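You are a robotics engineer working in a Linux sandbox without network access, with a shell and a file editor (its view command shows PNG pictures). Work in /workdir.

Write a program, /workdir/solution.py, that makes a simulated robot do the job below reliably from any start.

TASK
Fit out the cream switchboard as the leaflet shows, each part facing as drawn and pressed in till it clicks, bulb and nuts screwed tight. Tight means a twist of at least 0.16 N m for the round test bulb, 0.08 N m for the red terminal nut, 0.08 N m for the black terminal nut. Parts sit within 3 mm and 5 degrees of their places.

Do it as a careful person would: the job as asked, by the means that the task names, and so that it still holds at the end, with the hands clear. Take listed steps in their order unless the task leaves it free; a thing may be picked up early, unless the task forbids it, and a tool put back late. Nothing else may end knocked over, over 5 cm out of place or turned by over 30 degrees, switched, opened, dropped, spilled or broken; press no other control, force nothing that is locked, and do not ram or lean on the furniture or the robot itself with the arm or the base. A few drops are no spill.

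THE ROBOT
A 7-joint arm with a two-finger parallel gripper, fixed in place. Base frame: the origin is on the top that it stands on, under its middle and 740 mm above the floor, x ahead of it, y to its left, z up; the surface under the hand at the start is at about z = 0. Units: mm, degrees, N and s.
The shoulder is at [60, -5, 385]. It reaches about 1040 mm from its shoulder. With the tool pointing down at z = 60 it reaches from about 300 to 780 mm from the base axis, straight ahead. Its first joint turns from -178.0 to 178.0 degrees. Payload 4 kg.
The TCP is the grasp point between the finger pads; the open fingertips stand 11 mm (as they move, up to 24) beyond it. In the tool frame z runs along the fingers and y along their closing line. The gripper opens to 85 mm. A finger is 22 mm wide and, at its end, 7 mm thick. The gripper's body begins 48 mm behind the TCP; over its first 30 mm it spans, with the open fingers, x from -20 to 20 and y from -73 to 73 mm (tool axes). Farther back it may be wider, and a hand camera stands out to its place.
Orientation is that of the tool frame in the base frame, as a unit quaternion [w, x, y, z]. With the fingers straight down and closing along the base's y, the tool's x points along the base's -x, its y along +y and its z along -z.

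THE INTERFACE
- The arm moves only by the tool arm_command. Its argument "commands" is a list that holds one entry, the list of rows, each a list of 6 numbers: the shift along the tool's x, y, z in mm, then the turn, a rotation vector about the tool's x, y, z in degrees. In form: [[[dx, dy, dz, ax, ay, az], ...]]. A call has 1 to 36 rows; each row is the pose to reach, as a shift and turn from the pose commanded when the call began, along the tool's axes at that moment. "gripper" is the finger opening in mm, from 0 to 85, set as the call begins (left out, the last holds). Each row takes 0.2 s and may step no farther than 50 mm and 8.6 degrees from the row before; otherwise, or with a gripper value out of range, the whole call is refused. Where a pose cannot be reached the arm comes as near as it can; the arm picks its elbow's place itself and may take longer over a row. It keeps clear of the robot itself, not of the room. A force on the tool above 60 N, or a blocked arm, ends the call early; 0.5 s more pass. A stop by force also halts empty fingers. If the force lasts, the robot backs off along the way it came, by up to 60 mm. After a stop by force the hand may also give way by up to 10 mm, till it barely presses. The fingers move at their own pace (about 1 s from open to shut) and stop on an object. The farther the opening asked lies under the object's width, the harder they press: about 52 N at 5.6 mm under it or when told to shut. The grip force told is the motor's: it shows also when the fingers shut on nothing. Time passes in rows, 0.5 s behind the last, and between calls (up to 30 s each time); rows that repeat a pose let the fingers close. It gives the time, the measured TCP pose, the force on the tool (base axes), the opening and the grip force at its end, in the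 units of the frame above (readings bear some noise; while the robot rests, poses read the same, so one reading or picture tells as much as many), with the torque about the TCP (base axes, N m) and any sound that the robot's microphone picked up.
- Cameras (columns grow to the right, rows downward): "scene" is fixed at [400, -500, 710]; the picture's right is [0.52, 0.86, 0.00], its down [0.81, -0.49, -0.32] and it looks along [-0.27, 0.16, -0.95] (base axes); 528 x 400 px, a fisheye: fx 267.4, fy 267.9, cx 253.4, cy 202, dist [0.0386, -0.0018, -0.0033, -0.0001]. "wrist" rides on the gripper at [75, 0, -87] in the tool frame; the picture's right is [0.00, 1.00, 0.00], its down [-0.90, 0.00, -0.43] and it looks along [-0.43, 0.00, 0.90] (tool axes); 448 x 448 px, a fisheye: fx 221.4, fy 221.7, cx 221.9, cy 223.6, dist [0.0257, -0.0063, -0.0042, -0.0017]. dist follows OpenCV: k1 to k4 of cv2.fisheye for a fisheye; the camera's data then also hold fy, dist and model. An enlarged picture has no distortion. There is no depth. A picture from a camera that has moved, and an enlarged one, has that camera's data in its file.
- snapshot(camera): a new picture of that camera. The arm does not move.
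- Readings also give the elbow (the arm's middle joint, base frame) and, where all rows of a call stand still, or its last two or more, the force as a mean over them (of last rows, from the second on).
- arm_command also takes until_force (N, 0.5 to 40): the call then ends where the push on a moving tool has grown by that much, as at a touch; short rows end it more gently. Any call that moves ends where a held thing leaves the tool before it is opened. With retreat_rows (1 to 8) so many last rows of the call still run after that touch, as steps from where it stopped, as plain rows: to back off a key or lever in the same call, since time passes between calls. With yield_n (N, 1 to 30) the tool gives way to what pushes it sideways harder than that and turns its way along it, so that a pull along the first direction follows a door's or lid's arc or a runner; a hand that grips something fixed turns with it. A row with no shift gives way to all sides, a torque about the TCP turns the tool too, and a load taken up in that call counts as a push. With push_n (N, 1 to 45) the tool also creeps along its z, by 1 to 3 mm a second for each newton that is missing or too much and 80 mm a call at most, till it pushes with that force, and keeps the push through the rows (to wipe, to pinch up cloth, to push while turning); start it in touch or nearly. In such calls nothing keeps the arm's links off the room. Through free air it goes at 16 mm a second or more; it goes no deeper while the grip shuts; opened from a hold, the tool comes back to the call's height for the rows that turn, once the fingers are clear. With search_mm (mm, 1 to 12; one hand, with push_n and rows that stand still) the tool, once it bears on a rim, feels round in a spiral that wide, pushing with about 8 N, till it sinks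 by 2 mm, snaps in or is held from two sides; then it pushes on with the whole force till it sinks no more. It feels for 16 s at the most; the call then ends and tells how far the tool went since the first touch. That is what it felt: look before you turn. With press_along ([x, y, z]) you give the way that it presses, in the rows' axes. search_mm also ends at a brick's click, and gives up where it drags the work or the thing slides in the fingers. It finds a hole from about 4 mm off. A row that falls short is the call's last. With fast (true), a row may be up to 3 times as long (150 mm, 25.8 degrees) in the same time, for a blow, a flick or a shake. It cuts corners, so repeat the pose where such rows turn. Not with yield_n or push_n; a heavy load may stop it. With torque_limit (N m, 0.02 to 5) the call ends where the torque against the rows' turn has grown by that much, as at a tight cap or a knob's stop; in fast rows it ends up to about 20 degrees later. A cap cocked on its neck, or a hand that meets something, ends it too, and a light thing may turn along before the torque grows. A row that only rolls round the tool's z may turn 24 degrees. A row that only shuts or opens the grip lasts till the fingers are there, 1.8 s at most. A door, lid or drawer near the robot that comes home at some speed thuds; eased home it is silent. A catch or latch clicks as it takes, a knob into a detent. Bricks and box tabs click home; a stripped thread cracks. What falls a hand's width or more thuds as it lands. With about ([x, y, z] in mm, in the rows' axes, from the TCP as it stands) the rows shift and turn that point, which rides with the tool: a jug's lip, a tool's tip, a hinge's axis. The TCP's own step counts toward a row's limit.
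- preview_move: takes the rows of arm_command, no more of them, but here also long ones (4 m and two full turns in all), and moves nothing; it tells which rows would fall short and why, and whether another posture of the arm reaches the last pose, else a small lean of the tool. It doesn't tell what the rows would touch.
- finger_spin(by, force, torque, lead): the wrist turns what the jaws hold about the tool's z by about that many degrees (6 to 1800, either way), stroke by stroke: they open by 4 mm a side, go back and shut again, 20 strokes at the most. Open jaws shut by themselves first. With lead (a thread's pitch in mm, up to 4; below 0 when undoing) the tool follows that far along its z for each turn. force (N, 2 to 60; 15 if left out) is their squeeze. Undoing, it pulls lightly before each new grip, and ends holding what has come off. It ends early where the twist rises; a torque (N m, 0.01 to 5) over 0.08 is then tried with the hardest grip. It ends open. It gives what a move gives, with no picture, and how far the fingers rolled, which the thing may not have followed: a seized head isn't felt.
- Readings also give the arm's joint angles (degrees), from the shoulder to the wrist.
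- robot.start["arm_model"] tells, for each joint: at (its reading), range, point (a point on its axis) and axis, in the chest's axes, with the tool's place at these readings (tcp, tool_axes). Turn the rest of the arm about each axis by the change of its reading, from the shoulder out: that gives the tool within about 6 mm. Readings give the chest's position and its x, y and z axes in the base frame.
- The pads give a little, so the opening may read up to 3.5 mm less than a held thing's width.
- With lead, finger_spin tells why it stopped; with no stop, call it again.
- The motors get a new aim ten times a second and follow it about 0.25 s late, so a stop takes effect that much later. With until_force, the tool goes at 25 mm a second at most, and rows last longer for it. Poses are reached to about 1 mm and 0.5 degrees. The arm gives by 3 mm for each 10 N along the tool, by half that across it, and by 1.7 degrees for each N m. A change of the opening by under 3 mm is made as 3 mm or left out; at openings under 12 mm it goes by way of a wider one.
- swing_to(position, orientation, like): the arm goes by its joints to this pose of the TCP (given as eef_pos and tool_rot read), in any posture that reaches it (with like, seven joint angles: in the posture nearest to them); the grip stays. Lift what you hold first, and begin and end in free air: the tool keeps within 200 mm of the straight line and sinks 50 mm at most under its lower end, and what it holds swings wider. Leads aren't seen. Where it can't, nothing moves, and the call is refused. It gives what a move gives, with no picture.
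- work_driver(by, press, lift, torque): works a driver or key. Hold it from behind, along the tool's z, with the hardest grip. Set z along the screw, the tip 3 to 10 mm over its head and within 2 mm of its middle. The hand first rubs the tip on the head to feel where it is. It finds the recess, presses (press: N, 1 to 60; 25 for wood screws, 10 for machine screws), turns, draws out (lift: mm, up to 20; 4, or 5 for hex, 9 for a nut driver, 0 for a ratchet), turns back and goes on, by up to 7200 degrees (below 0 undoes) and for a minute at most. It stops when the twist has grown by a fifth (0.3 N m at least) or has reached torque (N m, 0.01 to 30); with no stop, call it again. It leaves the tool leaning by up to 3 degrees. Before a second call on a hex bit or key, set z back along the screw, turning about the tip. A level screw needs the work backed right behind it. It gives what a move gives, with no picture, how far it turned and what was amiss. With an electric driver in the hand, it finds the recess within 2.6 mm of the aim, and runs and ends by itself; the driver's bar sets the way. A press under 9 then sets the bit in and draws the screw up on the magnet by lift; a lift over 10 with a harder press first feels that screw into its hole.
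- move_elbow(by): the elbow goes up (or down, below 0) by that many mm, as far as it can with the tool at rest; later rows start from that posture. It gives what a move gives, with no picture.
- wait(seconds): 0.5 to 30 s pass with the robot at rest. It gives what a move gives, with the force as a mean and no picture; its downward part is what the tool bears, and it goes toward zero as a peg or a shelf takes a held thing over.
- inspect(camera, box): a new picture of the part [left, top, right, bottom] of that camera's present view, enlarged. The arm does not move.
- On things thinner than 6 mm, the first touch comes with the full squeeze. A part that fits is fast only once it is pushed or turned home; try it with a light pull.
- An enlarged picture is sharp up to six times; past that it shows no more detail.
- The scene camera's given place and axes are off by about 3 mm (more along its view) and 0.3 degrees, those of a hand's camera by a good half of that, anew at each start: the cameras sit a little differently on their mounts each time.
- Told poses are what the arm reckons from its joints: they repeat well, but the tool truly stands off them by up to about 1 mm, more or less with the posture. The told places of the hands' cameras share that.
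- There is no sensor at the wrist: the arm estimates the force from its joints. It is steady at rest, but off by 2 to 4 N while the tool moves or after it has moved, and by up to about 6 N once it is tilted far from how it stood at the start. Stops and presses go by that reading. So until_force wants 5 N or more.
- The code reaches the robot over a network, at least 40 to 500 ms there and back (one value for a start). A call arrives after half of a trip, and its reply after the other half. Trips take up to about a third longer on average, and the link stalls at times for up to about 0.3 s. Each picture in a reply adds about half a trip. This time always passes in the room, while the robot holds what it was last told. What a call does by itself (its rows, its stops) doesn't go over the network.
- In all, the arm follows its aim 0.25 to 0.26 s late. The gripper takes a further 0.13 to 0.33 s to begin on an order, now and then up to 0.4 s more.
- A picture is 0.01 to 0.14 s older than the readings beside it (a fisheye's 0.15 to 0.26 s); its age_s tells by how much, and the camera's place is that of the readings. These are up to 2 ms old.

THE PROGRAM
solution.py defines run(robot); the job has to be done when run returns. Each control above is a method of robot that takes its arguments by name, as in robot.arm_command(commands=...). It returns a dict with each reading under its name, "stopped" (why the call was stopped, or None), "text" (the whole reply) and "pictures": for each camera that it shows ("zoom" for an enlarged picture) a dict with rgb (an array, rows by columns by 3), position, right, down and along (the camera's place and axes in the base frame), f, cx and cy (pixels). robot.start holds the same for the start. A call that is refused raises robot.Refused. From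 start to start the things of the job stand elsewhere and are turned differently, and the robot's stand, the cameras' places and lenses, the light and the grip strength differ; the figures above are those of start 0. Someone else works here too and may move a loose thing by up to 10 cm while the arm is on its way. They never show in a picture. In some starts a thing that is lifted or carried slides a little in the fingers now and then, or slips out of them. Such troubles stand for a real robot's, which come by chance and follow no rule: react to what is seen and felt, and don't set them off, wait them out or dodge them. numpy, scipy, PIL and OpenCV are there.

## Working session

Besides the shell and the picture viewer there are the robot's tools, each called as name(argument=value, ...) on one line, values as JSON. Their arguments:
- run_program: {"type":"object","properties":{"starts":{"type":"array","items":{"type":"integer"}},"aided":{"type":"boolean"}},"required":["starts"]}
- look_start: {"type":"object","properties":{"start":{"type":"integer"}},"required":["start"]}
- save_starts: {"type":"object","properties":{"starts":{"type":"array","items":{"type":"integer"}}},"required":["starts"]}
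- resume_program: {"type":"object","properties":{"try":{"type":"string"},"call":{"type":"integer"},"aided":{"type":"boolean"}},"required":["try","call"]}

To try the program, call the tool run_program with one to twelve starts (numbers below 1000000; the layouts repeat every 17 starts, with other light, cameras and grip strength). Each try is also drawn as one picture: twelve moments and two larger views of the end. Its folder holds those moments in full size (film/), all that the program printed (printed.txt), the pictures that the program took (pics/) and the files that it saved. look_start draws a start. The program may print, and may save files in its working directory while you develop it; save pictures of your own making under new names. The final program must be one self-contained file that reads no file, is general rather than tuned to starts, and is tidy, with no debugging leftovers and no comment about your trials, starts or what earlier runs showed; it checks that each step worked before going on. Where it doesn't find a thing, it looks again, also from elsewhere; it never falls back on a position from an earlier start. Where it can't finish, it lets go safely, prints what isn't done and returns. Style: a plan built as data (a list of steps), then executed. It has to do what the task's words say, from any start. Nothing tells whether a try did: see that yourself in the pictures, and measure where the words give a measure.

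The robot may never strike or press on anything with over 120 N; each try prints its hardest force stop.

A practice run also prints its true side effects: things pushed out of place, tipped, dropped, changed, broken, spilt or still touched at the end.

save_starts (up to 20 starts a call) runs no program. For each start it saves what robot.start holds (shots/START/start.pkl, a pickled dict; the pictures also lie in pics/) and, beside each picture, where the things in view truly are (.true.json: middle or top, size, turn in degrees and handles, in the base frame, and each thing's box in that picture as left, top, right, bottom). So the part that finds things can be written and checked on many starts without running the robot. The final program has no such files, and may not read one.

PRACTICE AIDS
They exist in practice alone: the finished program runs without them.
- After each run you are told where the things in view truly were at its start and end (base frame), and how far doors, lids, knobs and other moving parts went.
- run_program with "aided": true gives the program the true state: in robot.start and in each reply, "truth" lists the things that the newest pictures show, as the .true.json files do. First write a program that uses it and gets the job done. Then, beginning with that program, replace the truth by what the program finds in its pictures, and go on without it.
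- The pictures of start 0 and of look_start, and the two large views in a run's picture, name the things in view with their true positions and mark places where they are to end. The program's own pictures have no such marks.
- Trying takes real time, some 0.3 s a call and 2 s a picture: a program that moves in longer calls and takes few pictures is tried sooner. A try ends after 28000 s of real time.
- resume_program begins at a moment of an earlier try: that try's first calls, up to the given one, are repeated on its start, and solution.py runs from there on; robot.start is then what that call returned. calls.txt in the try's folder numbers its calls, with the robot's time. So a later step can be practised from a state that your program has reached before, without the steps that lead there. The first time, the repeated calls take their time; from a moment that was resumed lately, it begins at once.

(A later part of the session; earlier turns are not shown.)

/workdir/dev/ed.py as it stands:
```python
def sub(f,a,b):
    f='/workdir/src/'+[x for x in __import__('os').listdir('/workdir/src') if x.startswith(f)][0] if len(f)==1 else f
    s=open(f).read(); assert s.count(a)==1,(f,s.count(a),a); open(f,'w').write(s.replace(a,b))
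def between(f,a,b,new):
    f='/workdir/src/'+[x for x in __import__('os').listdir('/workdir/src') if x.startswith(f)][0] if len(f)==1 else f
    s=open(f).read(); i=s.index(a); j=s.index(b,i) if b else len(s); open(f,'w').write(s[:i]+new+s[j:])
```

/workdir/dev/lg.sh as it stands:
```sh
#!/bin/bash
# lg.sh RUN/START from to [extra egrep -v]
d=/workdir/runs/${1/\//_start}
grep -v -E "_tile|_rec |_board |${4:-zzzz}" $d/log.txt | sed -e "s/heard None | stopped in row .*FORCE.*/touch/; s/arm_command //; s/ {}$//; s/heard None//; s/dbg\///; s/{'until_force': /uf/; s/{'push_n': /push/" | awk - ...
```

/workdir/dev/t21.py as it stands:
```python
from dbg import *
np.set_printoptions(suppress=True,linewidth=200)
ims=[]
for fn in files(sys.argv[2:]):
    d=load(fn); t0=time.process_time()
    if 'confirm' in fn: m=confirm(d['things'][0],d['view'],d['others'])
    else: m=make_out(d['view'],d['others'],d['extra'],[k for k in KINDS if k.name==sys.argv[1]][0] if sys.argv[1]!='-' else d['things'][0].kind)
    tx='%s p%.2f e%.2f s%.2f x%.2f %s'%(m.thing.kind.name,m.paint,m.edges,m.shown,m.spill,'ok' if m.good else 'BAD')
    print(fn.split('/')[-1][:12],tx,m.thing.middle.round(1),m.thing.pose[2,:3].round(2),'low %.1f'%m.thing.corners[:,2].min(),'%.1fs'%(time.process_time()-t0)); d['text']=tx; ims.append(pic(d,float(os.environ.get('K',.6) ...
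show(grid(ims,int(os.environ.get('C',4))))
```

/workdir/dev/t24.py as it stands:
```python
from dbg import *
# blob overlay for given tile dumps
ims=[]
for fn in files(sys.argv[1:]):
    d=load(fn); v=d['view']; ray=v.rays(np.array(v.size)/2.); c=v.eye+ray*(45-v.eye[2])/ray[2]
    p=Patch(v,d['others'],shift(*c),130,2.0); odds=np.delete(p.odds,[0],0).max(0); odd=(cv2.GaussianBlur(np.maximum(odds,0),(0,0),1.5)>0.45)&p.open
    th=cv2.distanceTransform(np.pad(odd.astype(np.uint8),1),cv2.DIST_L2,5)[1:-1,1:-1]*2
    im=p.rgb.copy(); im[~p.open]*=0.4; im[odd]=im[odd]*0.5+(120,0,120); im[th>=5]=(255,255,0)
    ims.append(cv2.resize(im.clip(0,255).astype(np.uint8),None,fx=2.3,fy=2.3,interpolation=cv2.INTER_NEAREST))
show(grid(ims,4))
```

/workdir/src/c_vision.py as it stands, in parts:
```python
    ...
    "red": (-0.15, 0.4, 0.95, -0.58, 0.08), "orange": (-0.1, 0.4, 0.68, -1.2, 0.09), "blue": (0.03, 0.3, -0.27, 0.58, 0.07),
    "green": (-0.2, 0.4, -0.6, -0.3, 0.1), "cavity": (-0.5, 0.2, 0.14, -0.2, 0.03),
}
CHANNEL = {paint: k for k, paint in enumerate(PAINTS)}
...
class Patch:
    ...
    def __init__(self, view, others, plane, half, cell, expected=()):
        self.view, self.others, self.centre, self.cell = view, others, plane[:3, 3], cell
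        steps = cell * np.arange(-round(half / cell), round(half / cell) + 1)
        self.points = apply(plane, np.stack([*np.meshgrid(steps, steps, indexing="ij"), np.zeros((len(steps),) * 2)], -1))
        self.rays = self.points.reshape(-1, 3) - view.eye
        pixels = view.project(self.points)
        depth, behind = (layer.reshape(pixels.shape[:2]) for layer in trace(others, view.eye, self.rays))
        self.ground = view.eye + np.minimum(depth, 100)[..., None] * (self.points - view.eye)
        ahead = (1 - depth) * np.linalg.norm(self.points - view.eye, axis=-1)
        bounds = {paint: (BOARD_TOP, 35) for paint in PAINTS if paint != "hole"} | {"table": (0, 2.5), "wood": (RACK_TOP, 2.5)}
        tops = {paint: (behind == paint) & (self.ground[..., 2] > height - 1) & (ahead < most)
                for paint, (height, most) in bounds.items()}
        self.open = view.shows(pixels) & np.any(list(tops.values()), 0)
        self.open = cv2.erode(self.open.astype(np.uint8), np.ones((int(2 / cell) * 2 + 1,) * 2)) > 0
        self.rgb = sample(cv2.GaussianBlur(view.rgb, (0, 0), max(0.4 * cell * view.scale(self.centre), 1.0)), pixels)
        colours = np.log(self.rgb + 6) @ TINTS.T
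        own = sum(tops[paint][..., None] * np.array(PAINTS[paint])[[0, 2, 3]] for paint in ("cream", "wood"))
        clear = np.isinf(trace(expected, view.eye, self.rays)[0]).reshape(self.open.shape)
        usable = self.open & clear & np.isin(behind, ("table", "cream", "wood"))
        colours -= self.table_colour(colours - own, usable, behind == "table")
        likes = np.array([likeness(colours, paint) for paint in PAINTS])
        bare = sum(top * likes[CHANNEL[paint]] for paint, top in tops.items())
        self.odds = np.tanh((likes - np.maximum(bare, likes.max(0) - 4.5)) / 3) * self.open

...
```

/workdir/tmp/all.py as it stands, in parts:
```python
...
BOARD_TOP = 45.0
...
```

run_program(starts=[18,19,20,24,26,27,28,29,31,32], aided=true)

```text
start 18: the program ran to its end; ended at 4219 s after 2574 calls; force stops 0; side effects: none; picture: runs/036_start18/film.png
truly, at the start (base frame, mm): red terminal middle [817.0, 123.0, 10.0], turned -98.0 degrees; black terminal middle [541.0, -38.0, 10.0], turned 17.0 degrees; bulb holder middle [668.0, 242.0, 22.0], turned 58.0 degrees; white socket middle [-30.0, -231.0, 15.0], turned 152.0 degrees; black socket middle [93.0, -309.0, 15.0], turned 8.0 degrees; fan regulator middle [185.0, -243.0, 19.0], turned 133.0 degrees; main switch middle [318.0, 241.0, 16.0], turned -27.0 degrees; fuse base middle [595.0, 202.0, 14.0], turned 144.0 degrees; pilot lamp middle [474.0, 307.0, 12.0], turned 166.0 degrees; piano switch middle [275.0, -230.0, 12.0], turned 61.0 degrees; piano switch middle [202.0, -350.0, 12.0], turned -91.0 degrees; piano switch middle [286.0, -476.0, 12.0], turned -142.0 degrees; piano switch middle [315.0, -385.0, 12.0], turned -58.0 degrees; fuse carrier middle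 [638.0, 351.0, 10.0], turned -37.0 degrees; regulator knob middle [302.0, -307.0, 9.0], turned 63.0 degrees; red terminal nut middle [393.0, -181.0, 10.0], turned -63.0 degrees
truly, at the end (base frame, mm): red terminal middle [510.0, 35.0, 49.0], turned 135.0 degrees; black terminal middle [474.0, 70.0, 49.0], turned -45.0 degrees; bulb holder middle [447.0, 8.0, 53.0], turned 45.0 degrees; white socket middle [400.0, -38.0, 46.0], turned -135.0 degrees; black socket middle [346.0, -77.0, 60.0], turned -123.0 degrees; fan regulator middle [310.0, -129.0, 50.0], turned -135.0 degrees; main switch middle [416.0, 110.0, 47.0], turned -135.0 degrees; fuse base middle [380.0, 74.0, 45.0], turned -135.0 degrees; pilot lamp middle [349.0, 43.0, 48.0], turned 44.0 degrees; piano switch middle [320.0, 15.0, 47.0], turned -135.0 degrees; piano switch middle [240.0, -66.0, 47.0], turned -135.0 degrees; piano switch middle [293.0, -12.0, 47.0], turned -135.0 degrees; piano switch middle [267.0, -39.0, 47.0], turned -136.0 degrees; fuse carrier middle [380.0, 74.0, 63.0], turned -135.0 degrees; regulator knob middle [310.0, -129.0, 66.0], turned -135.0 degrees; red terminal nut middle [510.0, 35.0, 65.0], turned -58.0 degrees
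Not done: black socket

start 19: the program ran to its end; ended at 3656 s after 1757 calls; force stops 0; side effects: none; picture: runs/036_start19/film.png
truly, at the start (base frame, mm): red terminal middle [546.0, -59.0, 10.0], turned 150.0 degrees; black terminal middle [645.0, -23.0, 10.0], turned -129.0 degrees; bulb holder middle [554.0, 222.0, 22.0], turned 85.0 degrees; white socket middle [166.0, -235.0, 15.0], turned -125.0 degrees; black socket middle [144.0, -469.0, 15.0], turned -96.0 degrees; fan regulator middle [49.0, -376.0, 19.0], turned 114.0 degrees; main switch middle [334.0, 157.0, 16.0], turned 156.0 degrees; fuse base middle [510.0, -117.0, 14.0], turned 160.0 degrees; pilot lamp middle [406.0, 356.0, 12.0], turned -112.0 degrees; piano switch middle [-112.0, -249.0, 12.0], turned -166.0 degrees; piano switch middle [-66.0, -335.0, 12.0], turned -90.0 degrees; piano switch middle [390.0, -232.0, 12.0], turned -3.0 degrees; piano switch middle [354.0, -330.0, 12.0], turned 150.0 degrees; fuse carrier middle [595.0, 327.0, 10.0], turned 175.0 degrees; regulator knob middle [306.0, -262.0, 9.0], turned 41.0 degrees; red terminal nut middle [442.0, -144.0, 10.0], turned -179.0 degrees
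truly, at the end (base frame, mm): red terminal middle [474.0, -1.0, 49.0], turned 135.0 degrees; black terminal middle [439.0, 35.0, 49.0], turned 135.0 degrees; bulb holder middle [412.0, -27.0, 53.0], turned 135.0 degrees; white socket middle [365.0, -74.0, 46.0], turned -135.0 degrees; black socket middle [320.0, -119.0, 46.0], turned -135.0 degrees; fan regulator middle [274.0, -164.0, 50.0], turned -135.0 degrees; main switch middle [380.0, 75.0, 47.0], turned -135.0 degrees; fuse base middle [344.0, 39.0, 45.0], turned -135.0 degrees; pilot lamp middle [313.0, 8.0, 48.0], turned -135.0 degrees; piano switch middle [231.0, -74.0, 47.0], turned -135.0 degrees; piano switch middle [258.0, -47.0, 47.0], turned -136.0 degrees; piano switch middle [285.0, -21.0, 47.0], turned -136.0 degrees; piano switch middle [204.0, -101.0, 47.0], turned -135.0 degrees; fuse carrier middle [345.0, 38.0, 63.0], turned 45.0 degrees; regulator knob middle [274.0, -164.0, 66.0], turned -135.0 degrees; red terminal nut middle [474.0, -1.0, 65.0], turned -155.0 degrees
The switchboard is fitted out.

start 20: the program ran to its end; ended at 3312 s after 1804 calls; force stops 0; side effects: none; picture: runs/036_start20/film.png
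truly, at the start (base frame, mm): red terminal middle [413.0, 409.0, 10.0], turned 131.0 degrees; black terminal middle [408.0, 251.0, 10.0], turned -133.0 degrees; bulb holder middle [274.0, 712.0, 22.0], turned 30.0 degrees; white socket middle [499.0, -35.0, 15.0], turned 14.0 degrees; black socket middle [409.0, 20.0, 15.0], turned -94.0 degrees; fan regulator middle [275.0, -184.0, 19.0], turned 2.0 degrees; main switch middle [79.0, 484.0, 16.0], turned -38.0 degrees; fuse base middle [203.0, 487.0, 14.0], turned 25.0 degrees; pilot lamp middle [113.0, 589.0, 12.0], turned -75.0 degrees; piano switch middle [272.0, -44.0, 12.0], turned 6.0 degrees; piano switch middle [450.0, -236.0, 12.0], turned -4.0 degrees; piano switch middle [203.0, 29.0, 12.0], turned -114.0 degrees; piano switch middle [131.0, -250.0, 12.0], turned 41.0 degrees; fuse carrier middle [273.0, 553.0, 10.0], turned -24.0 degrees; regulator knob middle [415.0, 130.0, 9.0], turned -55.0 degrees; red terminal nut middle [352.0, 28.0, 10.0], turned 106.0 degrees
truly, at the end (base frame, mm): red terminal middle [336.0, 385.0, 49.0], turned 180.0 degrees; black terminal middle [286.0, 385.0, 49.0], turned 90.0 degrees; bulb holder middle [310.0, 322.0, 53.0], turned -90.0 degrees; white socket middle [310.0, 256.0, 46.0], turned -90.0 degrees; black socket middle [310.0, 192.0, 46.0], turned -90.0 degrees; fan regulator middle [310.0, 128.0, 50.0], turned -90.0 degrees; main switch middle [216.0, 372.0, 47.0], turned -90.0 degrees; fuse base middle [216.0, 321.0, 45.0], turned 90.0 degrees; pilot lamp middle [216.0, 277.0, 48.0], turned -90.0 degrees; piano switch middle [216.0, 123.0, 47.0], turned -90.0 degrees; piano switch middle [216.0, 237.0, 47.0], turned -91.0 degrees; piano switch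 middle [216.0, 161.0, 47.0], turned -91.0 degrees; piano switch middle [216.0, 199.0, 47.0], turned -90.0 degrees; fuse carrier middle [216.0, 321.0, 63.0], turned -90.0 degrees; regulator knob middle [310.0, 128.0, 66.0], turned -90.0 degrees; red terminal nut middle [336.0, 385.0, 65.0], turned 96.0 degrees
The switchboard is fitted out.

start 24: the program ran to its end; ended at 4413 s after 2780 calls; force stops 0; side effects: none; picture: runs/036_start24/film.png
truly, at the start (base frame, mm): red terminal middle [501.0, 420.0, 10.0], turned -117.0 degrees; black terminal middle [127.0, 276.0, 10.0], turned 109.0 degrees; bulb holder middle [392.0, 305.0, 22.0], turned 92.0 degrees; white socket middle [553.0, -125.0, 15.0], turned -9.0 degrees; black socket middle [254.0, -178.0, 15.0], turned 39.0 degrees; fan regulator middle [253.0, -75.0, 19.0], turned -101.0 degrees; main switch middle [216.0, 571.0, 16.0], turned -3.0 degrees; fuse base middle [72.0, 470.0, 14.0], turned 8.0 degrees; pilot lamp middle [289.0, 377.0, 12.0], turned -174.0 degrees; piano switch middle [418.0, 90.0, 12.0], turned 68.0 degrees; piano switch middle [418.0, -55.0, 12.0], turned 56.0 degrees; piano switch middle [69.0, -306.0, 12.0], turned -18.0 degrees; piano switch middle [372.0, -171.0, 12.0], turned -160.0 degrees; fuse carrier middle [242.0, 491.0, 10.0], turned -17.0 degrees; regulator knob middle [405.0, 162.0, 9.0], turned 77.0 degrees; red terminal nut middle [192.0, -284.0, 10.0], turned -85.0 degrees
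truly, at the end (base frame, mm): red terminal middle [336.0, 285.0, 49.0], turned 0.0 degrees; black terminal middle [286.0, 285.0, 49.0], turned 180.0 degrees; bulb holder middle [310.0, 222.0, 53.0], turned -180.0 degrees; white socket middle [310.0, 156.0, 46.0], turned -90.0 degrees; black socket middle [310.0, 92.0, 46.0], turned -90.0 degrees; fan regulator middle [310.0, 28.0, 50.0], turned -90.0 degrees; main switch middle [216.0, 272.0, 47.0], turned -90.0 degrees; fuse base middle [216.0, 221.0, 45.0], turned -90.0 degrees; pilot lamp middle [216.0, 177.0, 48.0], turned 90.0 degrees; piano switch middle [216.0, 23.0, 47.0], turned -90.0 degrees; piano switch middle [216.0, 61.0, 47.0], turned -90.0 degrees; piano switch middle [216.0, 99.0, 47.0], turned -90.0 degrees; piano switch middle [216.0, 137.0, 47.0], turned -90.0 degrees; fuse carrier middle [216.0, 221.0, 63.0], turned -90.0 degrees; regulator knob middle [310.0, 28.0, 66.0], turned -90.0 degrees; red terminal nut middle [336.0, 285.0, 65.0], turned -80.0 degrees
Not done: black nut

start 26: the program ran to its end; ended at 3774 s after 1860 calls; force stops 0; side effects: none; picture: runs/036_start26/film.png
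truly, at the start (base frame, mm): red terminal middle [438.0, 83.0, 10.0], turned -110.0 degrees; black terminal middle [275.0, 159.0, 10.0], turned -148.0 degrees; bulb holder middle [696.0, -100.0, 22.0], turned -155.0 degrees; white socket middle [327.0, -307.0, 15.0], turned -179.0 degrees; black socket middle [180.0, -317.0, 15.0], turned 97.0 degrees; fan regulator middle [110.0, -433.0, 19.0], turned 179.0 degrees; main switch middle [474.0, 335.0, 16.0], turned 108.0 degrees; fuse base middle [473.0, -91.0, 14.0], turned -123.0 degrees; pilot lamp middle [345.0, 230.0, 12.0], turned -161.0 degrees; piano switch middle [69.0, -150.0, 16.0], turned -145.0 degrees; piano switch middle [61.0, -234.0, 12.0], turned -175.0 degrees; piano switch middle [-88.0, -300.0, 12.0], turned 155.0 degrees; piano switch middle [49.0, -365.0, 12.0], turned 56.0 degrees; fuse carrier middle [449.0, -181.0, 10.0], turned 170.0 degrees; regulator knob middle [335.0, -502.0, 9.0], turned 10.0 degrees; red terminal nut middle [426.0, -250.0, 10.0], turned 94.0 degrees
truly, at the end (base frame, mm): red terminal middle [439.0, -36.0, 49.0], turned -45.0 degrees; black terminal middle [404.0, -1.0, 49.0], turned -135.0 degrees; bulb holder middle [376.0, -62.0, 53.0], turned -135.0 degrees; white socket middle [329.0, -109.0, 46.0], turned -135.0 degrees; black socket middle [284.0, -154.0, 46.0], turned -135.0 degrees; fan regulator middle [239.0, -199.0, 50.0], turned -135.0 degrees; main switch middle [345.0, 40.0, 47.0], turned -135.0 degrees; fuse base middle [309.0, 3.0, 45.0], turned -135.0 degrees; pilot lamp middle [278.0, -28.0, 48.0], turned -135.0 degrees; piano switch middle [169.0, -137.0, 47.0], turned -135.0 degrees; piano switch middle [223.0, -83.0, 47.0], turned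 -135.0 degrees; piano switch middle [196.0, -110.0, 47.0], turned -135.0 degrees; piano switch middle [250.0, -56.0, 47.0], turned -135.0 degrees; fuse carrier middle [309.0, 3.0, 63.0], turned 45.0 degrees; regulator knob middle [239.0, -199.0, 66.0], turned -138.0 degrees; red terminal nut middle [439.0, -36.0, 65.0], turned 117.0 degrees
The switchboard is fitted out.

start 27: the program ran to its end; ended at 2755 s after 1472 calls; force stops 0; side effects: none; picture: runs/036_start27/film.png
truly, at the start (base frame, mm): red terminal middle [163.0, 497.0, 10.0], turned 176.0 degrees; black terminal middle [211.0, 560.0, 10.0], turned 13.0 degrees; bulb holder middle [198.0, 392.0, 22.0], turned 169.0 degrees; white socket middle [431.0, 71.0, 15.0], turned 107.0 degrees; black socket middle [323.0, -161.0, 15.0], turned 83.0 degrees; fan regulator middle [210.0, -117.0, 19.0], turned 46.0 degrees; main switch middle [257.0, 635.0, 16.0], turned -58.0 degrees; fuse base middle [489.0, 468.0, 14.0], turned 150.0 degrees; pilot lamp middle [451.0, 592.0, 12.0], turned 16.0 degrees; piano switch middle [378.0, -67.0, 12.0], turned -115.0 degrees; piano switch middle [233.0, -287.0, 12.0], turned -12.0 degrees; piano switch middle [332.0, -309.0, 12.0], turned -122.0 degrees; piano switch middle [462.0, -207.0, 12.0], turned 135.0 degrees; fuse carrier middle [102.0, 343.0, 10.0], turned 107.0 degrees; regulator knob middle [430.0, 225.0, 9.0], turned -37.0 degrees; red terminal nut middle [441.0, -62.0, 10.0], turned 143.0 degrees
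truly, at the end (base frame, mm): red terminal middle [336.0, 285.0, 49.0], turned -90.0 degrees; black terminal middle [286.0, 285.0, 49.0], turned -90.0 degrees; bulb holder middle [310.0, 222.0, 53.0], turned -180.0 degrees; white socket middle [310.0, 156.0, 46.0], turned -90.0 degrees; black socket middle [310.0, 92.0, 46.0], turned -90.0 degrees; fan regulator middle [310.0, 28.0, 50.0], turned -90.0 degrees; main switch middle [216.0, 272.0, 47.0], turned -90.0 degrees; fuse base middle [216.0, 221.0, 45.0], turned 90.0 degrees; pilot lamp middle [216.0, 177.0, 48.0], turned -90.0 degrees; piano switch middle [216.0, 99.0, 47.0], turned -90.0 degrees; piano switch middle [216.0, 23.0, 47.0], turned -90.0 degrees; piano switch middle [216.0, 137.0, 47.0], turned -90.0 degrees; piano switch middle [216.0, 61.0, 47.0], turned -91.0 degrees; fuse carrier middle [216.0, 221.0, 63.0], turned 90.0 degrees; regulator knob middle [310.0, 28.0, 66.0], turned -92.0 degrees; red terminal nut middle [336.0, 285.0, 65.0], turned 174.0 degrees
The switchboard is fitted out.

start 28: the program ran to its end; ended at 4083 s after 1973 calls; force stops 0; side effects: none; picture: runs/036_start28/film.png
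truly, at the start (base frame, mm): red terminal middle [306.0, -244.0, 10.0], turned 51.0 degrees; black terminal middle [338.0, 64.0, 10.0], turned 74.0 degrees; bulb holder middle [406.0, -24.0, 22.0], turned 126.0 degrees; white socket middle [-76.0, -490.0, 15.0], turned 88.0 degrees; black socket middle [72.0, -449.0, 15.0], turned -11.0 degrees; fan regulator middle [-126.0, -332.0, 19.0], turned 116.0 degrees; main switch middle [163.0, 87.0, 16.0], turned -120.0 degrees; fuse base middle [330.0, 151.0, 14.0], turned -49.0 degrees; pilot lamp middle [688.0, 96.0, 12.0], turned -65.0 degrees; piano switch middle [-31.0, -295.0, 12.0], turned 123.0 degrees; piano switch middle [182.0, -397.0, 12.0], turned 160.0 degrees; piano switch middle [-14.0, -425.0, 12.0], turned -26.0 degrees; piano switch middle [42.0, -333.0, 12.0], turned -33.0 degrees; fuse carrier middle [465.0, 47.0, 10.0], turned -102.0 degrees; regulator knob middle [143.0, -592.0, 9.0], turned 49.0 degrees; red terminal nut middle [300.0, -305.0, 10.0], turned 68.0 degrees
truly, at the end (base frame, mm): red terminal middle [368.0, -107.0, 49.0], turned 134.0 degrees; black terminal middle [333.0, -71.0, 49.0], turned 45.0 degrees; bulb holder middle [305.0, -133.0, 53.0], turned 45.0 degrees; white socket middle [259.0, -180.0, 46.0], turned -135.0 degrees; black socket middle [214.0, -225.0, 46.0], turned -135.0 degrees; fan regulator middle [168.0, -270.0, 50.0], turned -135.0 degrees; main switch middle [274.0, -31.0, 47.0], turned -136.0 degrees; fuse base middle [238.0, -67.0, 45.0], turned -135.0 degrees; pilot lamp middle [207.0, -98.0, 48.0], turned -135.0 degrees; piano switch middle [98.0, -207.0, 47.0], turned -135.0 degrees; piano switch middle [125.0, -180.0, 47.0], turned -135.0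 degrees; piano switch middle [179.0, -127.0, 47.0], turned -135.0 degrees; piano switch middle [152.0, -153.0, 47.0], turned -135.0 degrees; fuse carrier middle [239.0, -67.0, 63.0], turned 45.0 degrees; regulator knob middle [168.0, -270.0, 66.0], turned -135.0 degrees; red terminal nut middle [368.0, -107.0, 65.0], turned 119.0 degrees
The switchboard is fitted out.

start 29: the program ran to its end; ended at 4385 s after 1962 calls; force stops 0; side effects: none; picture: runs/036_start29/film.png
truly, at the start (base frame, mm): red terminal middle [661.0, 206.0, 10.0], turned 13.0 degrees; black terminal middle [587.0, 168.0, 10.0], turned 122.0 degrees; bulb holder middle [709.0, -87.0, 22.0], turned 65.0 degrees; white socket middle [217.0, -297.0, 15.0], turned 152.0 degrees; black socket middle [46.0, -332.0, 15.0], turned -55.0 degrees; fan regulator middle [-15.0, -203.0, 19.0], turned -130.0 degrees; main switch middle [340.0, 292.0, 16.0], turned -61.0 degrees; fuse base middle [601.0, 260.0, 14.0], turned -32.0 degrees; pilot lamp middle [507.0, 238.0, 12.0], turned -14.0 degrees; piano switch middle [154.0, -527.0, 12.0], turned -107.0 degrees; piano switch middle [267.0, -370.0, 12.0], turned -135.0 degrees; piano switch middle [-26.0, -428.0, 12.0], turned 116.0 degrees; piano switch middle [73.0, -234.0, 12.0], turned 92.0 degrees; fuse carrier middle [500.0, 79.0, 10.0], turned -49.0 degrees; regulator knob middle [204.0, -394.0, 9.0], turned 90.0 degrees; red terminal nut middle [151.0, -342.0, 10.0], turned 74.0 degrees
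truly, at the end (base frame, mm): red terminal middle [439.0, -36.0, 49.0], turned -45.0 degrees; black terminal middle [404.0, -1.0, 49.0], turned 135.0 degrees; bulb holder middle [376.0, -62.0, 53.0], turned 45.0 degrees; white socket middle [330.0, -109.0, 46.0], turned -135.0 degrees; black socket middle [284.0, -154.0, 46.0], turned -135.0 degrees; fan regulator middle [239.0, -199.0, 50.0], turned -135.0 degrees; main switch middle [345.0, 40.0, 47.0], turned -135.0 degrees; fuse base middle [309.0, 4.0, 45.0], turned 45.0 degrees; pilot lamp middle [212.0, -10.0, 12.0], turned -59.0 degrees; piano switch middle [169.0, -136.0, 47.0], turned -135.0 degrees; piano switch middle [250.0, -56.0, 47.0], turned -135.0 degrees; piano switch middle [223.0, -83.0, 47.0], turned -135.0 degrees; piano switch middle [196.0, -110.0, 47.0], turned -135.0 degrees; fuse carrier middle [309.0, 3.0, 63.0], turned -135.0 degrees; regulator knob middle [239.0, -199.0, 66.0], turned -135.0 degrees; red terminal nut middle [439.0, -36.0, 65.0], turned 159.0 degrees
Not done: pilot lamp

start 31: the program ran to its end; ended at 2894 s after 1429 calls; force stops 0; side effects: none; picture: runs/036_start31/film.png
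truly, at the start (base frame, mm): red terminal middle [409.0, 249.0, 10.0], turned -39.0 degrees; black terminal middle [165.0, 474.0, 10.0], turned -97.0 degrees; bulb holder middle [130.0, 279.0, 22.0], turned 174.0 degrees; white socket middle [426.0, 103.0, 15.0], turned 4.0 degrees; black socket middle [498.0, -261.0, 15.0], turned -98.0 degrees; fan regulator middle [390.0, -183.0, 19.0], turned -78.0 degrees; main switch middle [300.0, 461.0, 16.0], turned -178.0 degrees; fuse base middle [213.0, 368.0, 14.0], turned -60.0 degrees; pilot lamp middle [-6.0, 380.0, 12.0], turned 96.0 degrees; piano switch middle [236.0, -122.0, 16.0], turned -121.0 degrees; piano switch middle [408.0, 6.0, 12.0], turned 101.0 degrees; piano switch middle [201.0, -231.0, 12.0], turned 121.0 degrees; piano switch middle [273.0, -354.0, 12.0], turned 118.0 degrees; fuse carrier middle [524.0, 493.0, 10.0], turned -12.0 degrees; regulator knob middle [329.0, -257.0, 9.0], turned -86.0 degrees; red terminal nut middle [267.0, -197.0, 10.0], turned 29.0 degrees
truly, at the end (base frame, mm): red terminal middle [336.0, 235.0, 49.0], turned -90.0 degrees; black terminal middle [286.0, 235.0, 49.0], turned -90.0 degrees; bulb holder middle [310.0, 172.0, 53.0], turned 180.0 degrees; white socket middle [310.0, 106.0, 46.0], turned -90.0 degrees; black socket middle [310.0, 42.0, 46.0], turned -90.0 degrees; fan regulator middle [310.0, -22.0, 50.0], turned -90.0 degrees; main switch middle [216.0, 222.0, 47.0], turned -91.0 degrees; fuse base middle [216.0, 171.0, 45.0], turned -90.0 degrees; pilot lamp middle [216.0, 127.0, 48.0], turned -90.0 degrees; piano switch middle [216.0, -27.0, 47.0], turned -90.0 degrees; piano switch middle [216.0, 11.0, 47.0], turned -90.0 degrees; piano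 switch middle [145.0, 7.0, 12.0], turned -9.0 degrees; piano switch middle [216.0, 49.0, 47.0], turned -90.0 degrees; fuse carrier middle [215.0, 171.0, 63.0], turned -90.0 degrees; regulator knob middle [310.0, -22.0, 66.0], turned -90.0 degrees; red terminal nut middle [336.0, 235.0, 65.0], turned -177.0 degrees
Not done: piano switch

start 32: the program ran to its end; ended at 2763 s after 1470 calls; force stops 0; side effects: none; picture: runs/036_start32/film.png
truly, at the start (base frame, mm): red terminal middle [84.0, 526.0, 10.0], turned 132.0 degrees; black terminal middle [514.0, 487.0, 10.0], turned 73.0 degrees; bulb holder middle [2.0, 286.0, 22.0], turned -104.0 degrees; white socket middle [419.0, -224.0, 15.0], turned 6.0 degrees; black socket middle [437.0, 63.0, 15.0], turned 104.0 degrees; fan regulator middle [336.0, -294.0, 19.0], turned -50.0 degrees; main switch middle [497.0, 368.0, 16.0], turned -132.0 degrees; fuse base middle [166.0, 589.0, 14.0], turned 139.0 degrees; pilot lamp middle [287.0, 401.0, 12.0], turned -29.0 degrees; piano switch middle [72.0, -247.0, 12.0], turned 14.0 degrees; piano switch middle [337.0, -114.0, 12.0], turned 25.0 degrees; piano switch middle [248.0, -420.0, 12.0], turned -55.0 degrees; piano switch middle [156.0, -265.0, 12.0], turned 128.0 degrees; fuse carrier middle [441.0, 204.0, 10.0], turned -129.0 degrees; regulator knob middle [266.0, -134.0, 9.0], turned -147.0 degrees; red terminal nut middle [401.0, -283.0, 10.0], turned -82.0 degrees
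truly, at the end (base frame, mm): red terminal middle [336.0, 235.0, 49.0], turned 90.0 degrees; black terminal middle [286.0, 235.0, 49.0], turned 180.0 degrees; bulb holder middle [310.0, 172.0, 53.0], turned -91.0 degrees; white socket middle [310.0, 106.0, 46.0], turned -90.0 degrees; black socket middle [310.0, 42.0, 46.0], turned -90.0 degrees; fan regulator middle [310.0, -22.0, 50.0], turned -90.0 degrees; main switch middle [216.0, 222.0, 47.0], turned -90.0 degrees; fuse base middle [216.0, 171.0, 45.0], turned 90.0 degrees; pilot lamp middle [216.0, 127.0, 48.0], turned -90.0 degrees; piano switch middle [216.0, -27.0, 47.0], turned -90.0 degrees; piano switch middle [216.0, 87.0, 47.0], turned -91.0 degrees; piano switch middle [216.0, 11.0, 47.0], turned -90.0 degrees; piano switch middle [216.0, 49.0, 47.0], turned -91.0 degrees; fuse carrier middle [215.0, 171.0, 63.0], turned -90.0 degrees; regulator knob middle [310.0, -22.0, 66.0], turned -90.0 degrees; red terminal nut middle [336.0, 235.0, 65.0], turned -46.0 degrees
The switchboard is fitted out.
```

```bash
cd /workdir/dev; cp -r ../src ../tmp/src_036; grep -h DRAG ../runs/036_*/log.txt | cut -c14-130 | head -50; grep -c INJECT ../runs/036_*/log.txt | paste -sd' '; grep -h "BUG\|census" ../runs/036_*/log.txt | cut -c1-200 | head
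```

```text
RAG bulb holder r0 tilt 0 [23. 39.  0.] (array([-149.,  117.,    0.]), 0)
DRAG red terminal r2 tilt 22 [34. 29.  0.] (array([34., 28., -0.]), 2)
DRAG piano switch r2 tilt 0 [ 34. -29.   0.] (array([ 34., -30.,   0.]), 2)
DRAG main switch r0 tilt 0 [-22.  39.   0.] (array([-22.,  38.,  -0.]), 0)
DRAG black nut r0 tilt 10 [ -8. -44.   0.] (array([ -4., -12.,  -1.]), 2)
DRAG test bulb r2 tilt 0 [23. 39.  0.] (array([ 6., -2.,  0.]), 2)
RAG bulb holder r0 tilt 10 [-22.  39.   0.] (array([-13.,  26.,  -0.]), 0)
RAG piano switch r2 tilt 21 [-23. -39.   0.] (array([-20., -32.,   1.]), 2)
DRAG pilot lamp r2 tilt 0 [45.  0.  0.] (array([44., -3.,  0.]), 2)
RAG white socket r0 tilt 0 [-23. -39.   0.] (array([-23., -39.,   0.]), 0)
DRAG piano switch r2 tilt 0 [-42. -15.   0.] (array([-42., -15.,   0.]), 2)
DRAG pilot lamp r2 tilt 0 [ 8. 44.  0.] (array([ 9., 44., -0.]), 2)
DRAG night lamp r2 tilt 10 [23. 39.  0.] (array([23., 38.,  0.]), 2)
DRAG fuse carrier r2 tilt 0 [23. 39.  0.] (array([22., 38., -0.]), 2)
DRAG black nut r0 tilt 0 [-23. -39.   0.] (array([-21., -38.,   0.]), 0)
DRAG test bulb r2 tilt 0 [-34.  29.   0.] (array([-8.,  8.,  0.]), 2)
RAG black terminal r2 tilt 0 [-42.  15.   0.] (array([-42.,  18.,   0.]), 2)
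RAG main switch r0 tilt 0 [-34.  29.   0.] (array([-35.,  29.,   0.]), 0)
DRAG fuse carrier r2 tilt 0 [-22.  39.   0.] (array([-23.,  42.,  -0.]), 2)
RAG fan regulator r0 tilt 0 [-34.  29.   0.] (array([-34.,  28.,   0.]), 0)
RAG black socket r0 tilt 0 [ -8. -44.   0.] (array([ -8., -46.,  -0.]), 0)
RAG piano switch r2 tilt 0 [-22.  39.   0.] (array([-24.,  38.,   0.]), 2)
DRAG test bulb r2 tilt 0 [23. 39.  0.] (array([-23.,  28.,  -0.]), 2)
RAG white socket r0 tilt 0 [-8. 44.  0.] (array([-8., 44.,  0.]), 0)
RAG red terminal r2 tilt 0 [  8. -44.   0.] (array([  7., -43.,  -0.]), 2)
RAG fan regulator r0 tilt 0 [-45.   0.   0.] (array([-45.,   0.,  -0.]), 0)
RAG white socket r0 tilt 0 [45.  0.  0.] (array([46., -1., -0.]), 0)
DRAG black nut r0 tilt 0 [-23. -39.   0.] (array([-22., -39.,  -0.]), 0)
../runs/036_start18/log.txt:6 ../runs/036_start19/log.txt:4 ../runs/036_start20/log.txt:10 ../runs/036_start24/log.txt:9 ../runs/036_start26/log.txt:9 ../runs/036_start27/log.txt:5 ../runs/036_start28/log.txt:8 ../runs/036_start29/log.txt:5 ../runs/036_start31/log.txt:6 ../runs/036_start32/log.txt:4
```

```bash
cd /workdir/dev && for s in 18 24 29 31; do echo "--- $s"; grep -E "!!|INJECT" ../runs/036_start$s/log.txt | grep -v "slipped in the f" | tr -s ' ' | cut -c1-110 | awk '{k=$0; sub(/^ *[0-9]+ #[0-9]+ /,"",k); if(k==p){n++} else {if(n)print "   x" n+1; n=0; print}; p=k}' | head -24; done
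```

```text
--- 18
 199 #159 INJECT fan regulator [116. 46. 130.]
 362 #260 INJECT black socket [ 65. 28. 126.]
 745 #516 !! black socket: it is nowhere to be seen
   x2
 1148 #806 INJECT white socket [ 15. 21. 126.]
 1246 #857 !! fingertips white socket
 1462 #994 INJECT black terminal [-127. 9. 129.]
 1786 #1213 !! red terminal: a swing was stopped (the held thing left the tool; the commanded pose is now the 
 2180 #1506 !! black socket: it is nowhere to be seen
   x2
 2577 #1781 INJECT piano switch [130. -39. 127.]
 3173 #2177 !! fingertips fuse base
 3485 #2386 INJECT black nut [-133. 23. 144.]
 4219 #2574 !! Not done: black socket
--- 24
 217 #156 INJECT fan regulator [106. 53. 129.]
 335 #225 INJECT black socket [ 39. 28. 125.]
 438 #283 !! black socket: it is not where it was seen
 646 #407 INJECT white socket [ 5. 27. 126.]
 802 #499 INJECT bulb holder [-47. 44. 132.]
 1192 #738 !! red terminal: a swing was stopped (the held thing left the tool; the commanded pose is now the m
 1481 #918 INJECT piano switch [ 87. -35. 127.]
 2056 #1287 INJECT pilot lamp [-35. -37. 127.]
 2085 #1310 !! pilot lamp: it is not where it was seen
   x2
 2313 #1457 INJECT main switch [-107. -44. 126.]
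 2501 #1578 INJECT fuse carrier [-37. -49. 142.]
 2832 #1780 INJECT black nut [-82. 17. 145.]
 3100 #1997 !! black nut: it is nowhere to be seen
   x2
 3384 #2224 !! red nut: a swing was stopped (the held thing left the tool; the commanded pose is now the measu
 3931 #2502 !! black nut: it is nowhere to be seen
   x2
 4413 #2780 !! Not done: black nut
--- 29
 592 #376 INJECT red terminal [-105. 65. 129.]
 913 #563 INJECT piano switch [ 71. -45. 126.]
 1386 #838 INJECT pilot lamp [-30. -35. 127.]
 1586 #921 !! pilot lamp: the arm fell short
   x2
 2170 #1136 INJECT fuse base [-66. -46. 124.]
 3804 #1776 INJECT red nut [-133. 79. 144.]
 4385 #1958 !! Not done: pilot lamp
--- 31
 380 #241 INJECT white socket [ -3. 40. 126.]
 954 #573 INJECT piano switch [ 86. -54. 125.]
 1260 #746 !! piano switch: the hand has no room to take it
   x2
 1453 #848 INJECT fuse base [-66. -61. 125.]
 1652 #968 INJECT main switch [-121. -33. 126.]
 1734 #1024 !! piano switch: the hand has no room to take it
   x2
 2087 #1222 INJECT black nut [-108. -2. 144.]
 2118 #1242 !! black nut: it is not where it was seen
 2425 #1312 INJECT red nut [-99. 76. 145.]
 2894 #1429 !! Not done: piano switch
```

```bash
cd /workdir/dev && export OMP_NUM_THREADS=1 OPENBLAS_NUM_THREADS=1; grep -E "_rec |_askew" ../runs/036_start18/log.txt | awk '$1>=362 && $1<420' | grep -E "\[3[2-6].* -[6-9][0-9]\." | cut -c1-150; a=$(grep _tile ../runs/036_start18/log.txt | awk '$1>=362' | head -8 | sed 's/.*dbg\/0*//; s/_tile.*//' | paste -sd,); python3 t24.py 036/18:$a; W=170 ./lg.sh 036/29 1386 1720 "askew|survey|goal shift|none" | head -40
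```

```text
   374 #275 dbg/105_rec pilot lamp r2 [335.5 -82.5  56.5] p0.04 e0.44 s1.00 x0.03 BAD
   374 #275 dbg/106_askew black socket r4 [348.4 -79.5  75.5] p-0.18 e0.47 s1.00 x0.09 BAD up [-0.16  0.98 -0.15]
   374 #277 dbg/110_askew black socket r4 [348.4 -79.5  75.8] p-0.17 e0.49 s1.00 x0.08 BAD up [-0.16  0.97 -0.15]
   374 #280 dbg/116_askew black socket r2 [347.6 -79.7  75.1] p-0.16 e0.50 s1.00 x0.05 BAD up [ 0.98  0.15 -0.12]
   414 #289 dbg/124_askew black socket r2 [347.  -79.9  74.2] p-0.19 e0.45 s1.00 x0.12 BAD up [ 0.99 -0.08 -0.11]
   414 #292 dbg/129_askew black socket r2 [348.1 -78.9  72.5] p-0.21 e0.46 s1.00 x0.12 BAD up [ 0.99  0.05 -0.14]
   414 #293 dbg/130_rec piano switch r5 [331.1 -91.2  72. ] p0.07 e0.38 s1.00 x0.08 BAD
   414 #293 dbg/131_askew black socket r3 [347.1 -80.   74.1] p-0.20 e0.47 s1.00 x0.10 BAD up [-0.99  0.08 -0.11]
 1386 #838 INJECT pilot lamp [-30. -35. 127.]
 1388 #840 !! pilot lamp: it has slipped in the fingers
 1396 #844 travel to [230. 6. 468.] [ 14. -23. 0. 112. 7. 88. -8.]
 1427 #854 travel to [219. 10. 109.] [ 8. 39. 0. 139. 6. 23. 1.]
 1432 #857 push9} [218.7, 10.0, 51.0] F [1.6, -2.3, 7.6] gap 0.0 | 
 1434 #858 push9} [196.2, 48.1, 26.4] F [4.9, -4.8, 10.9] gap 0.0 | 
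 1449 #863 travel to [219. 10. 477.] [ 5. -19. 1. 108. 0. 94. -0.]
 1450 #869 plan pilot lamp 46 w54 hold 3.1 pick 3.9 (50) put 1.0 (30) at [469. 272. 12.] 0.7s
 1479 #876 travel to [216. 19. 88.] [ 76. 64. -1. 142. -118. -34. -23.]
 1482 #879 207_confirm_pilot_lamp pilot lamp r2 [221.2 8.4 11.2] p0.75 e0.87 s1.00 x0.02 ok d [ 0.3 2.1 -2.4] [13. -5.9 0.6]
 1514 #886 travel to [221. 8. 109.] [ 8. 39. 0. 139. 7. 24. 0.]
 1519 #889 push9} [221.2, 8.0, 50.9] F [2.2, -2.3, 9.0] gap 0.0 | 
 1521 #890 push9} [187.7, 36.5, 26.3] F [4.0, -4.9, 10.3] gap 0.0 | 
 1536 #895 travel to [219. 8. 477.] [ 3. -19. 0. 109. 0. 94. 0.]
 1537 #901 plan pilot lamp 46 w54 hold 2.9 pick 8.7 (50) put 1.5 (30) at [469. 272. 12.] 0.9s
 1553 #902 REFUSED swing_to [ 3. -19. 0. 109. 0. 94. 0.] [-19. -90. 3. 143. -15. 49. -5.] it found no way there; nothing moved
 1555 #903 REFUSED swing_to [ -8. -55. 2. 126. -7. 72. -3.] [-19. -90. 3. 143. -15. 49. -5.] it found no way there; nothing moved
 1557 #904 REFUSED swing_to [-13. -72. 2. 134. -11. 61. -4.] [-19. -90. 3. 143. -15. 49. -5.] it found no way there; nothing moved
 1574 #913 travel to [217. 16. 86.] [ 77. 65. -0. 144. -113. -32. -32.]
 1576 #916 214_confirm_pilot_lamp pilot lamp r2 [222.4 6.3 12.3] p0.75 e0.86 s1.00 x0.04 ok d [-0.1 2.1 -1.3] [ 5.9 2.5 -0.4]
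 1586 #921 !! pilot lamp: the arm fell short
 1618 #928 travel to [222. 6. 110.] [ 1. 39. 1. 139. -2. 24. 1.]
 1623 #931 push9} [222.1, 5.7, 50.5] F [0.9, -1.0, 10.3] gap 0.0 | 
 1624 #932 push9} [200.9, 43.8, 26.4] F [3.9, -6.2, 9.4] gap 0.0 | 
 1640 #937 travel to [220. 6. 476.] [ 2. -19. 0. 109. 0. 93. 1.]
 1671 #947 travel to [224. 3. 112.] [ -6. 39. -0. 139. -8. 24. -1.]
 1676 #950 push9} [224.7, 2.6, 50.6] F [1.3, -1.3, 9.1] gap 0.0 | 
 1677 #951 push9} [190.1, 31.9, 26.4] F [4.5, -4.4, 12.2] gap 0.0 | 
 1692 #956 travel to [221. 2. 476.] [ 2. -20. 1. 109. 0. 93. -0.]
 1694 #962 plan pilot lamp 46 w54 hold 3.3 pick 7.0 (49) put 0.9 (30) at [469. 272. 12.] 0.8s
```

View /workdir/tmp/a.png

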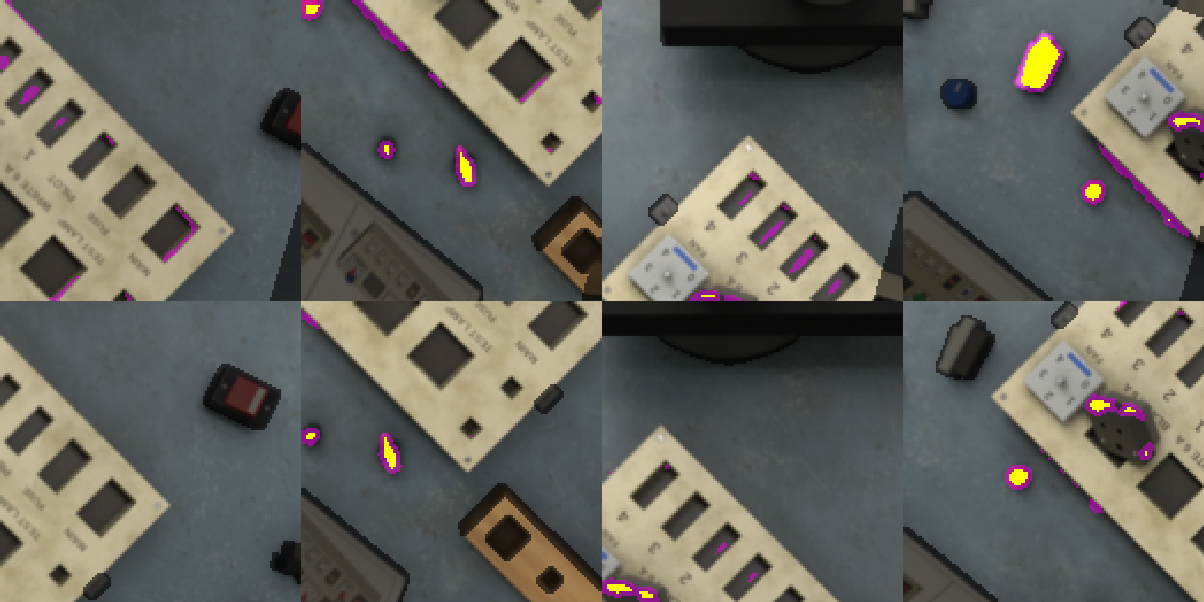

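```bash
cd /workdir/dev && export OMP_NUM_THREADS=1 OPENBLAS_NUM_THREADS=1; sed -i 's/"cavity": (-0.5, 0.2, 0.14, -0.2, 0.03)/"cavity": (-0.5, 0.45, 0.14, -0.2, 0.04)/' ../src/c_vision.py; K=.8 python3 t21.py - 036/18:106,110,124,131 035/1:112 035/10:123 035/12:241 035/9:926
```

```text
106_askew.pk black socket p-0.16 e0.49 s1.00 x0.03 BAD [347.6 -79.6  75. ] [-0.98 -0.14 -0.12] low 45.1 2.7s
110_askew.pk black socket p-0.16 e0.49 s1.00 x0.04 BAD [348.4 -79.5  75.8] [-0.16  0.97 -0.15] low 45.1 2.6s
124_askew.pk black socket p-0.19 e0.46 s1.00 x0.09 BAD [348.  -78.9  73.4] [ 0.99  0.05 -0.14] low 45.4 2.5s
131_askew.pk black socket p-0.21 e0.48 s1.00 x0.09 BAD [349.  -78.5  74.8] [-0.07  0.98 -0.17] low 46.0 2.6s
112_askew.pk black socket p0.63 e0.94 s1.00 x0.02 ok [326.  -64.7  60.8] [-0. -0.  1.] low 45.4 2.6s
123_askew.pk white socket p0.66 e0.95 s1.00 x0.03 ok [301.6 152.5  65.7] [ 0.36 -0.24  0.9 ] low 40.1 2.8s
241_askew.pk main switch p0.27 e0.71 s1.00 x0.00 ok [348.   40.6  68.7] [ 0.5   0.44 -0.75] low 42.8 2.4s
926_askew.pk main switch p0.48 e0.67 s1.00 x0.01 ok [345.3  40.6  65.9] [-0.18 -0.19  0.96] low 44.4 2.2s
```

View /workdir/tmp/a.png

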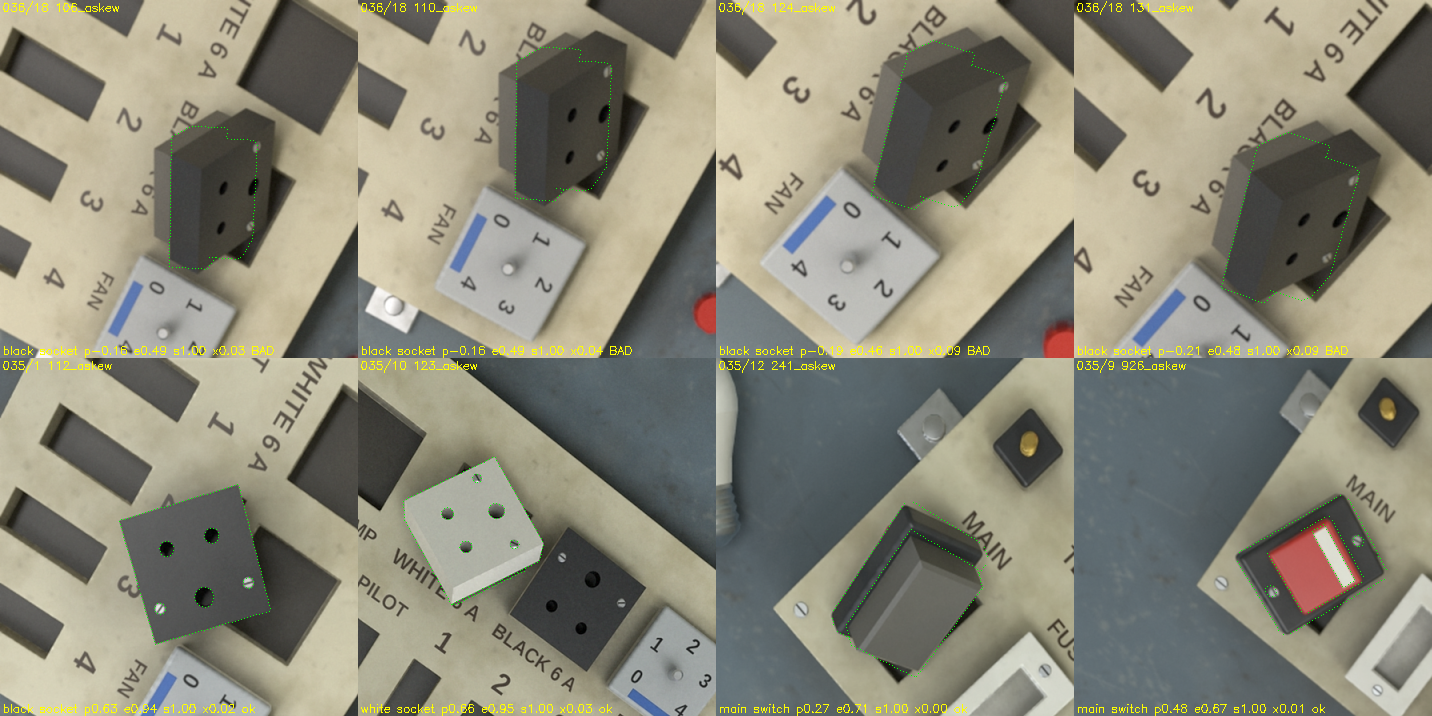

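```bash
cd /workdir/dev && export OMP_NUM_THREADS=1 OPENBLAS_NUM_THREADS=1; sed -i 's/"cavity": (-0.5, 0.45, 0.14, -0.2, 0.04)/"cavity": (-0.5, 0.3, 0.14, -0.2, 0.035)/' ../src/c_vision.py; python3 - <<'E'
from ed import *
sub('c','''        bare = sum(top * likes''','''        # Over the board, black takes on the tint that the cut-outs have.
        black, cavity = likes[CHANNEL["black"]], likes[CHANNEL["cavity"]]
        np.maximum(black, cavity, out=black, where=self.ground[..., 2] > BOARD_TOP - 1)
        bare = sum(top * likes''')
E
K=.8 python3 t21.py - 036/18:106,110,124,131 035/1:112 035/10:123 035/12:241 035/9:926
```

```text
106_askew.pk black socket p0.21 e0.55 s1.00 x0.04 BAD [348.  -75.2  77.3] [-0.55 -0.65  0.52] low 45.1 2.8s
110_askew.pk black socket p0.23 e0.61 s1.00 x0.06 BAD [346.1 -76.   77. ] [-0.5  -0.72  0.48] low 45.0 2.6s
124_askew.pk black socket p0.23 e0.61 s1.00 x0.06 BAD [346.4 -74.6  76.6] [-0.48 -0.73  0.49] low 44.8 2.6s
131_askew.pk black socket p0.23 e0.61 s1.00 x0.04 BAD [346.5 -74.6  76.4] [-0.48 -0.73  0.49] low 44.6 2.6s
112_askew.pk black socket p0.66 e0.94 s1.00 x0.03 ok [326.  -64.7  60.8] [-0. -0.  1.] low 45.4 2.6s
123_askew.pk white socket p0.67 e0.95 s1.00 x0.00 ok [301.6 152.5  65.7] [ 0.36 -0.24  0.9 ] low 40.1 2.9s
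241_askew.pk main switch p0.52 e0.72 s1.00 x0.01 ok [347.1  40.2  73.8] [ 0.36  0.79 -0.51] low 43.2 2.5s
926_askew.pk main switch p0.58 e0.67 s1.00 x0.01 ok [345.3  40.6  65.9] [-0.18 -0.19  0.96] low 44.4 2.3s
```

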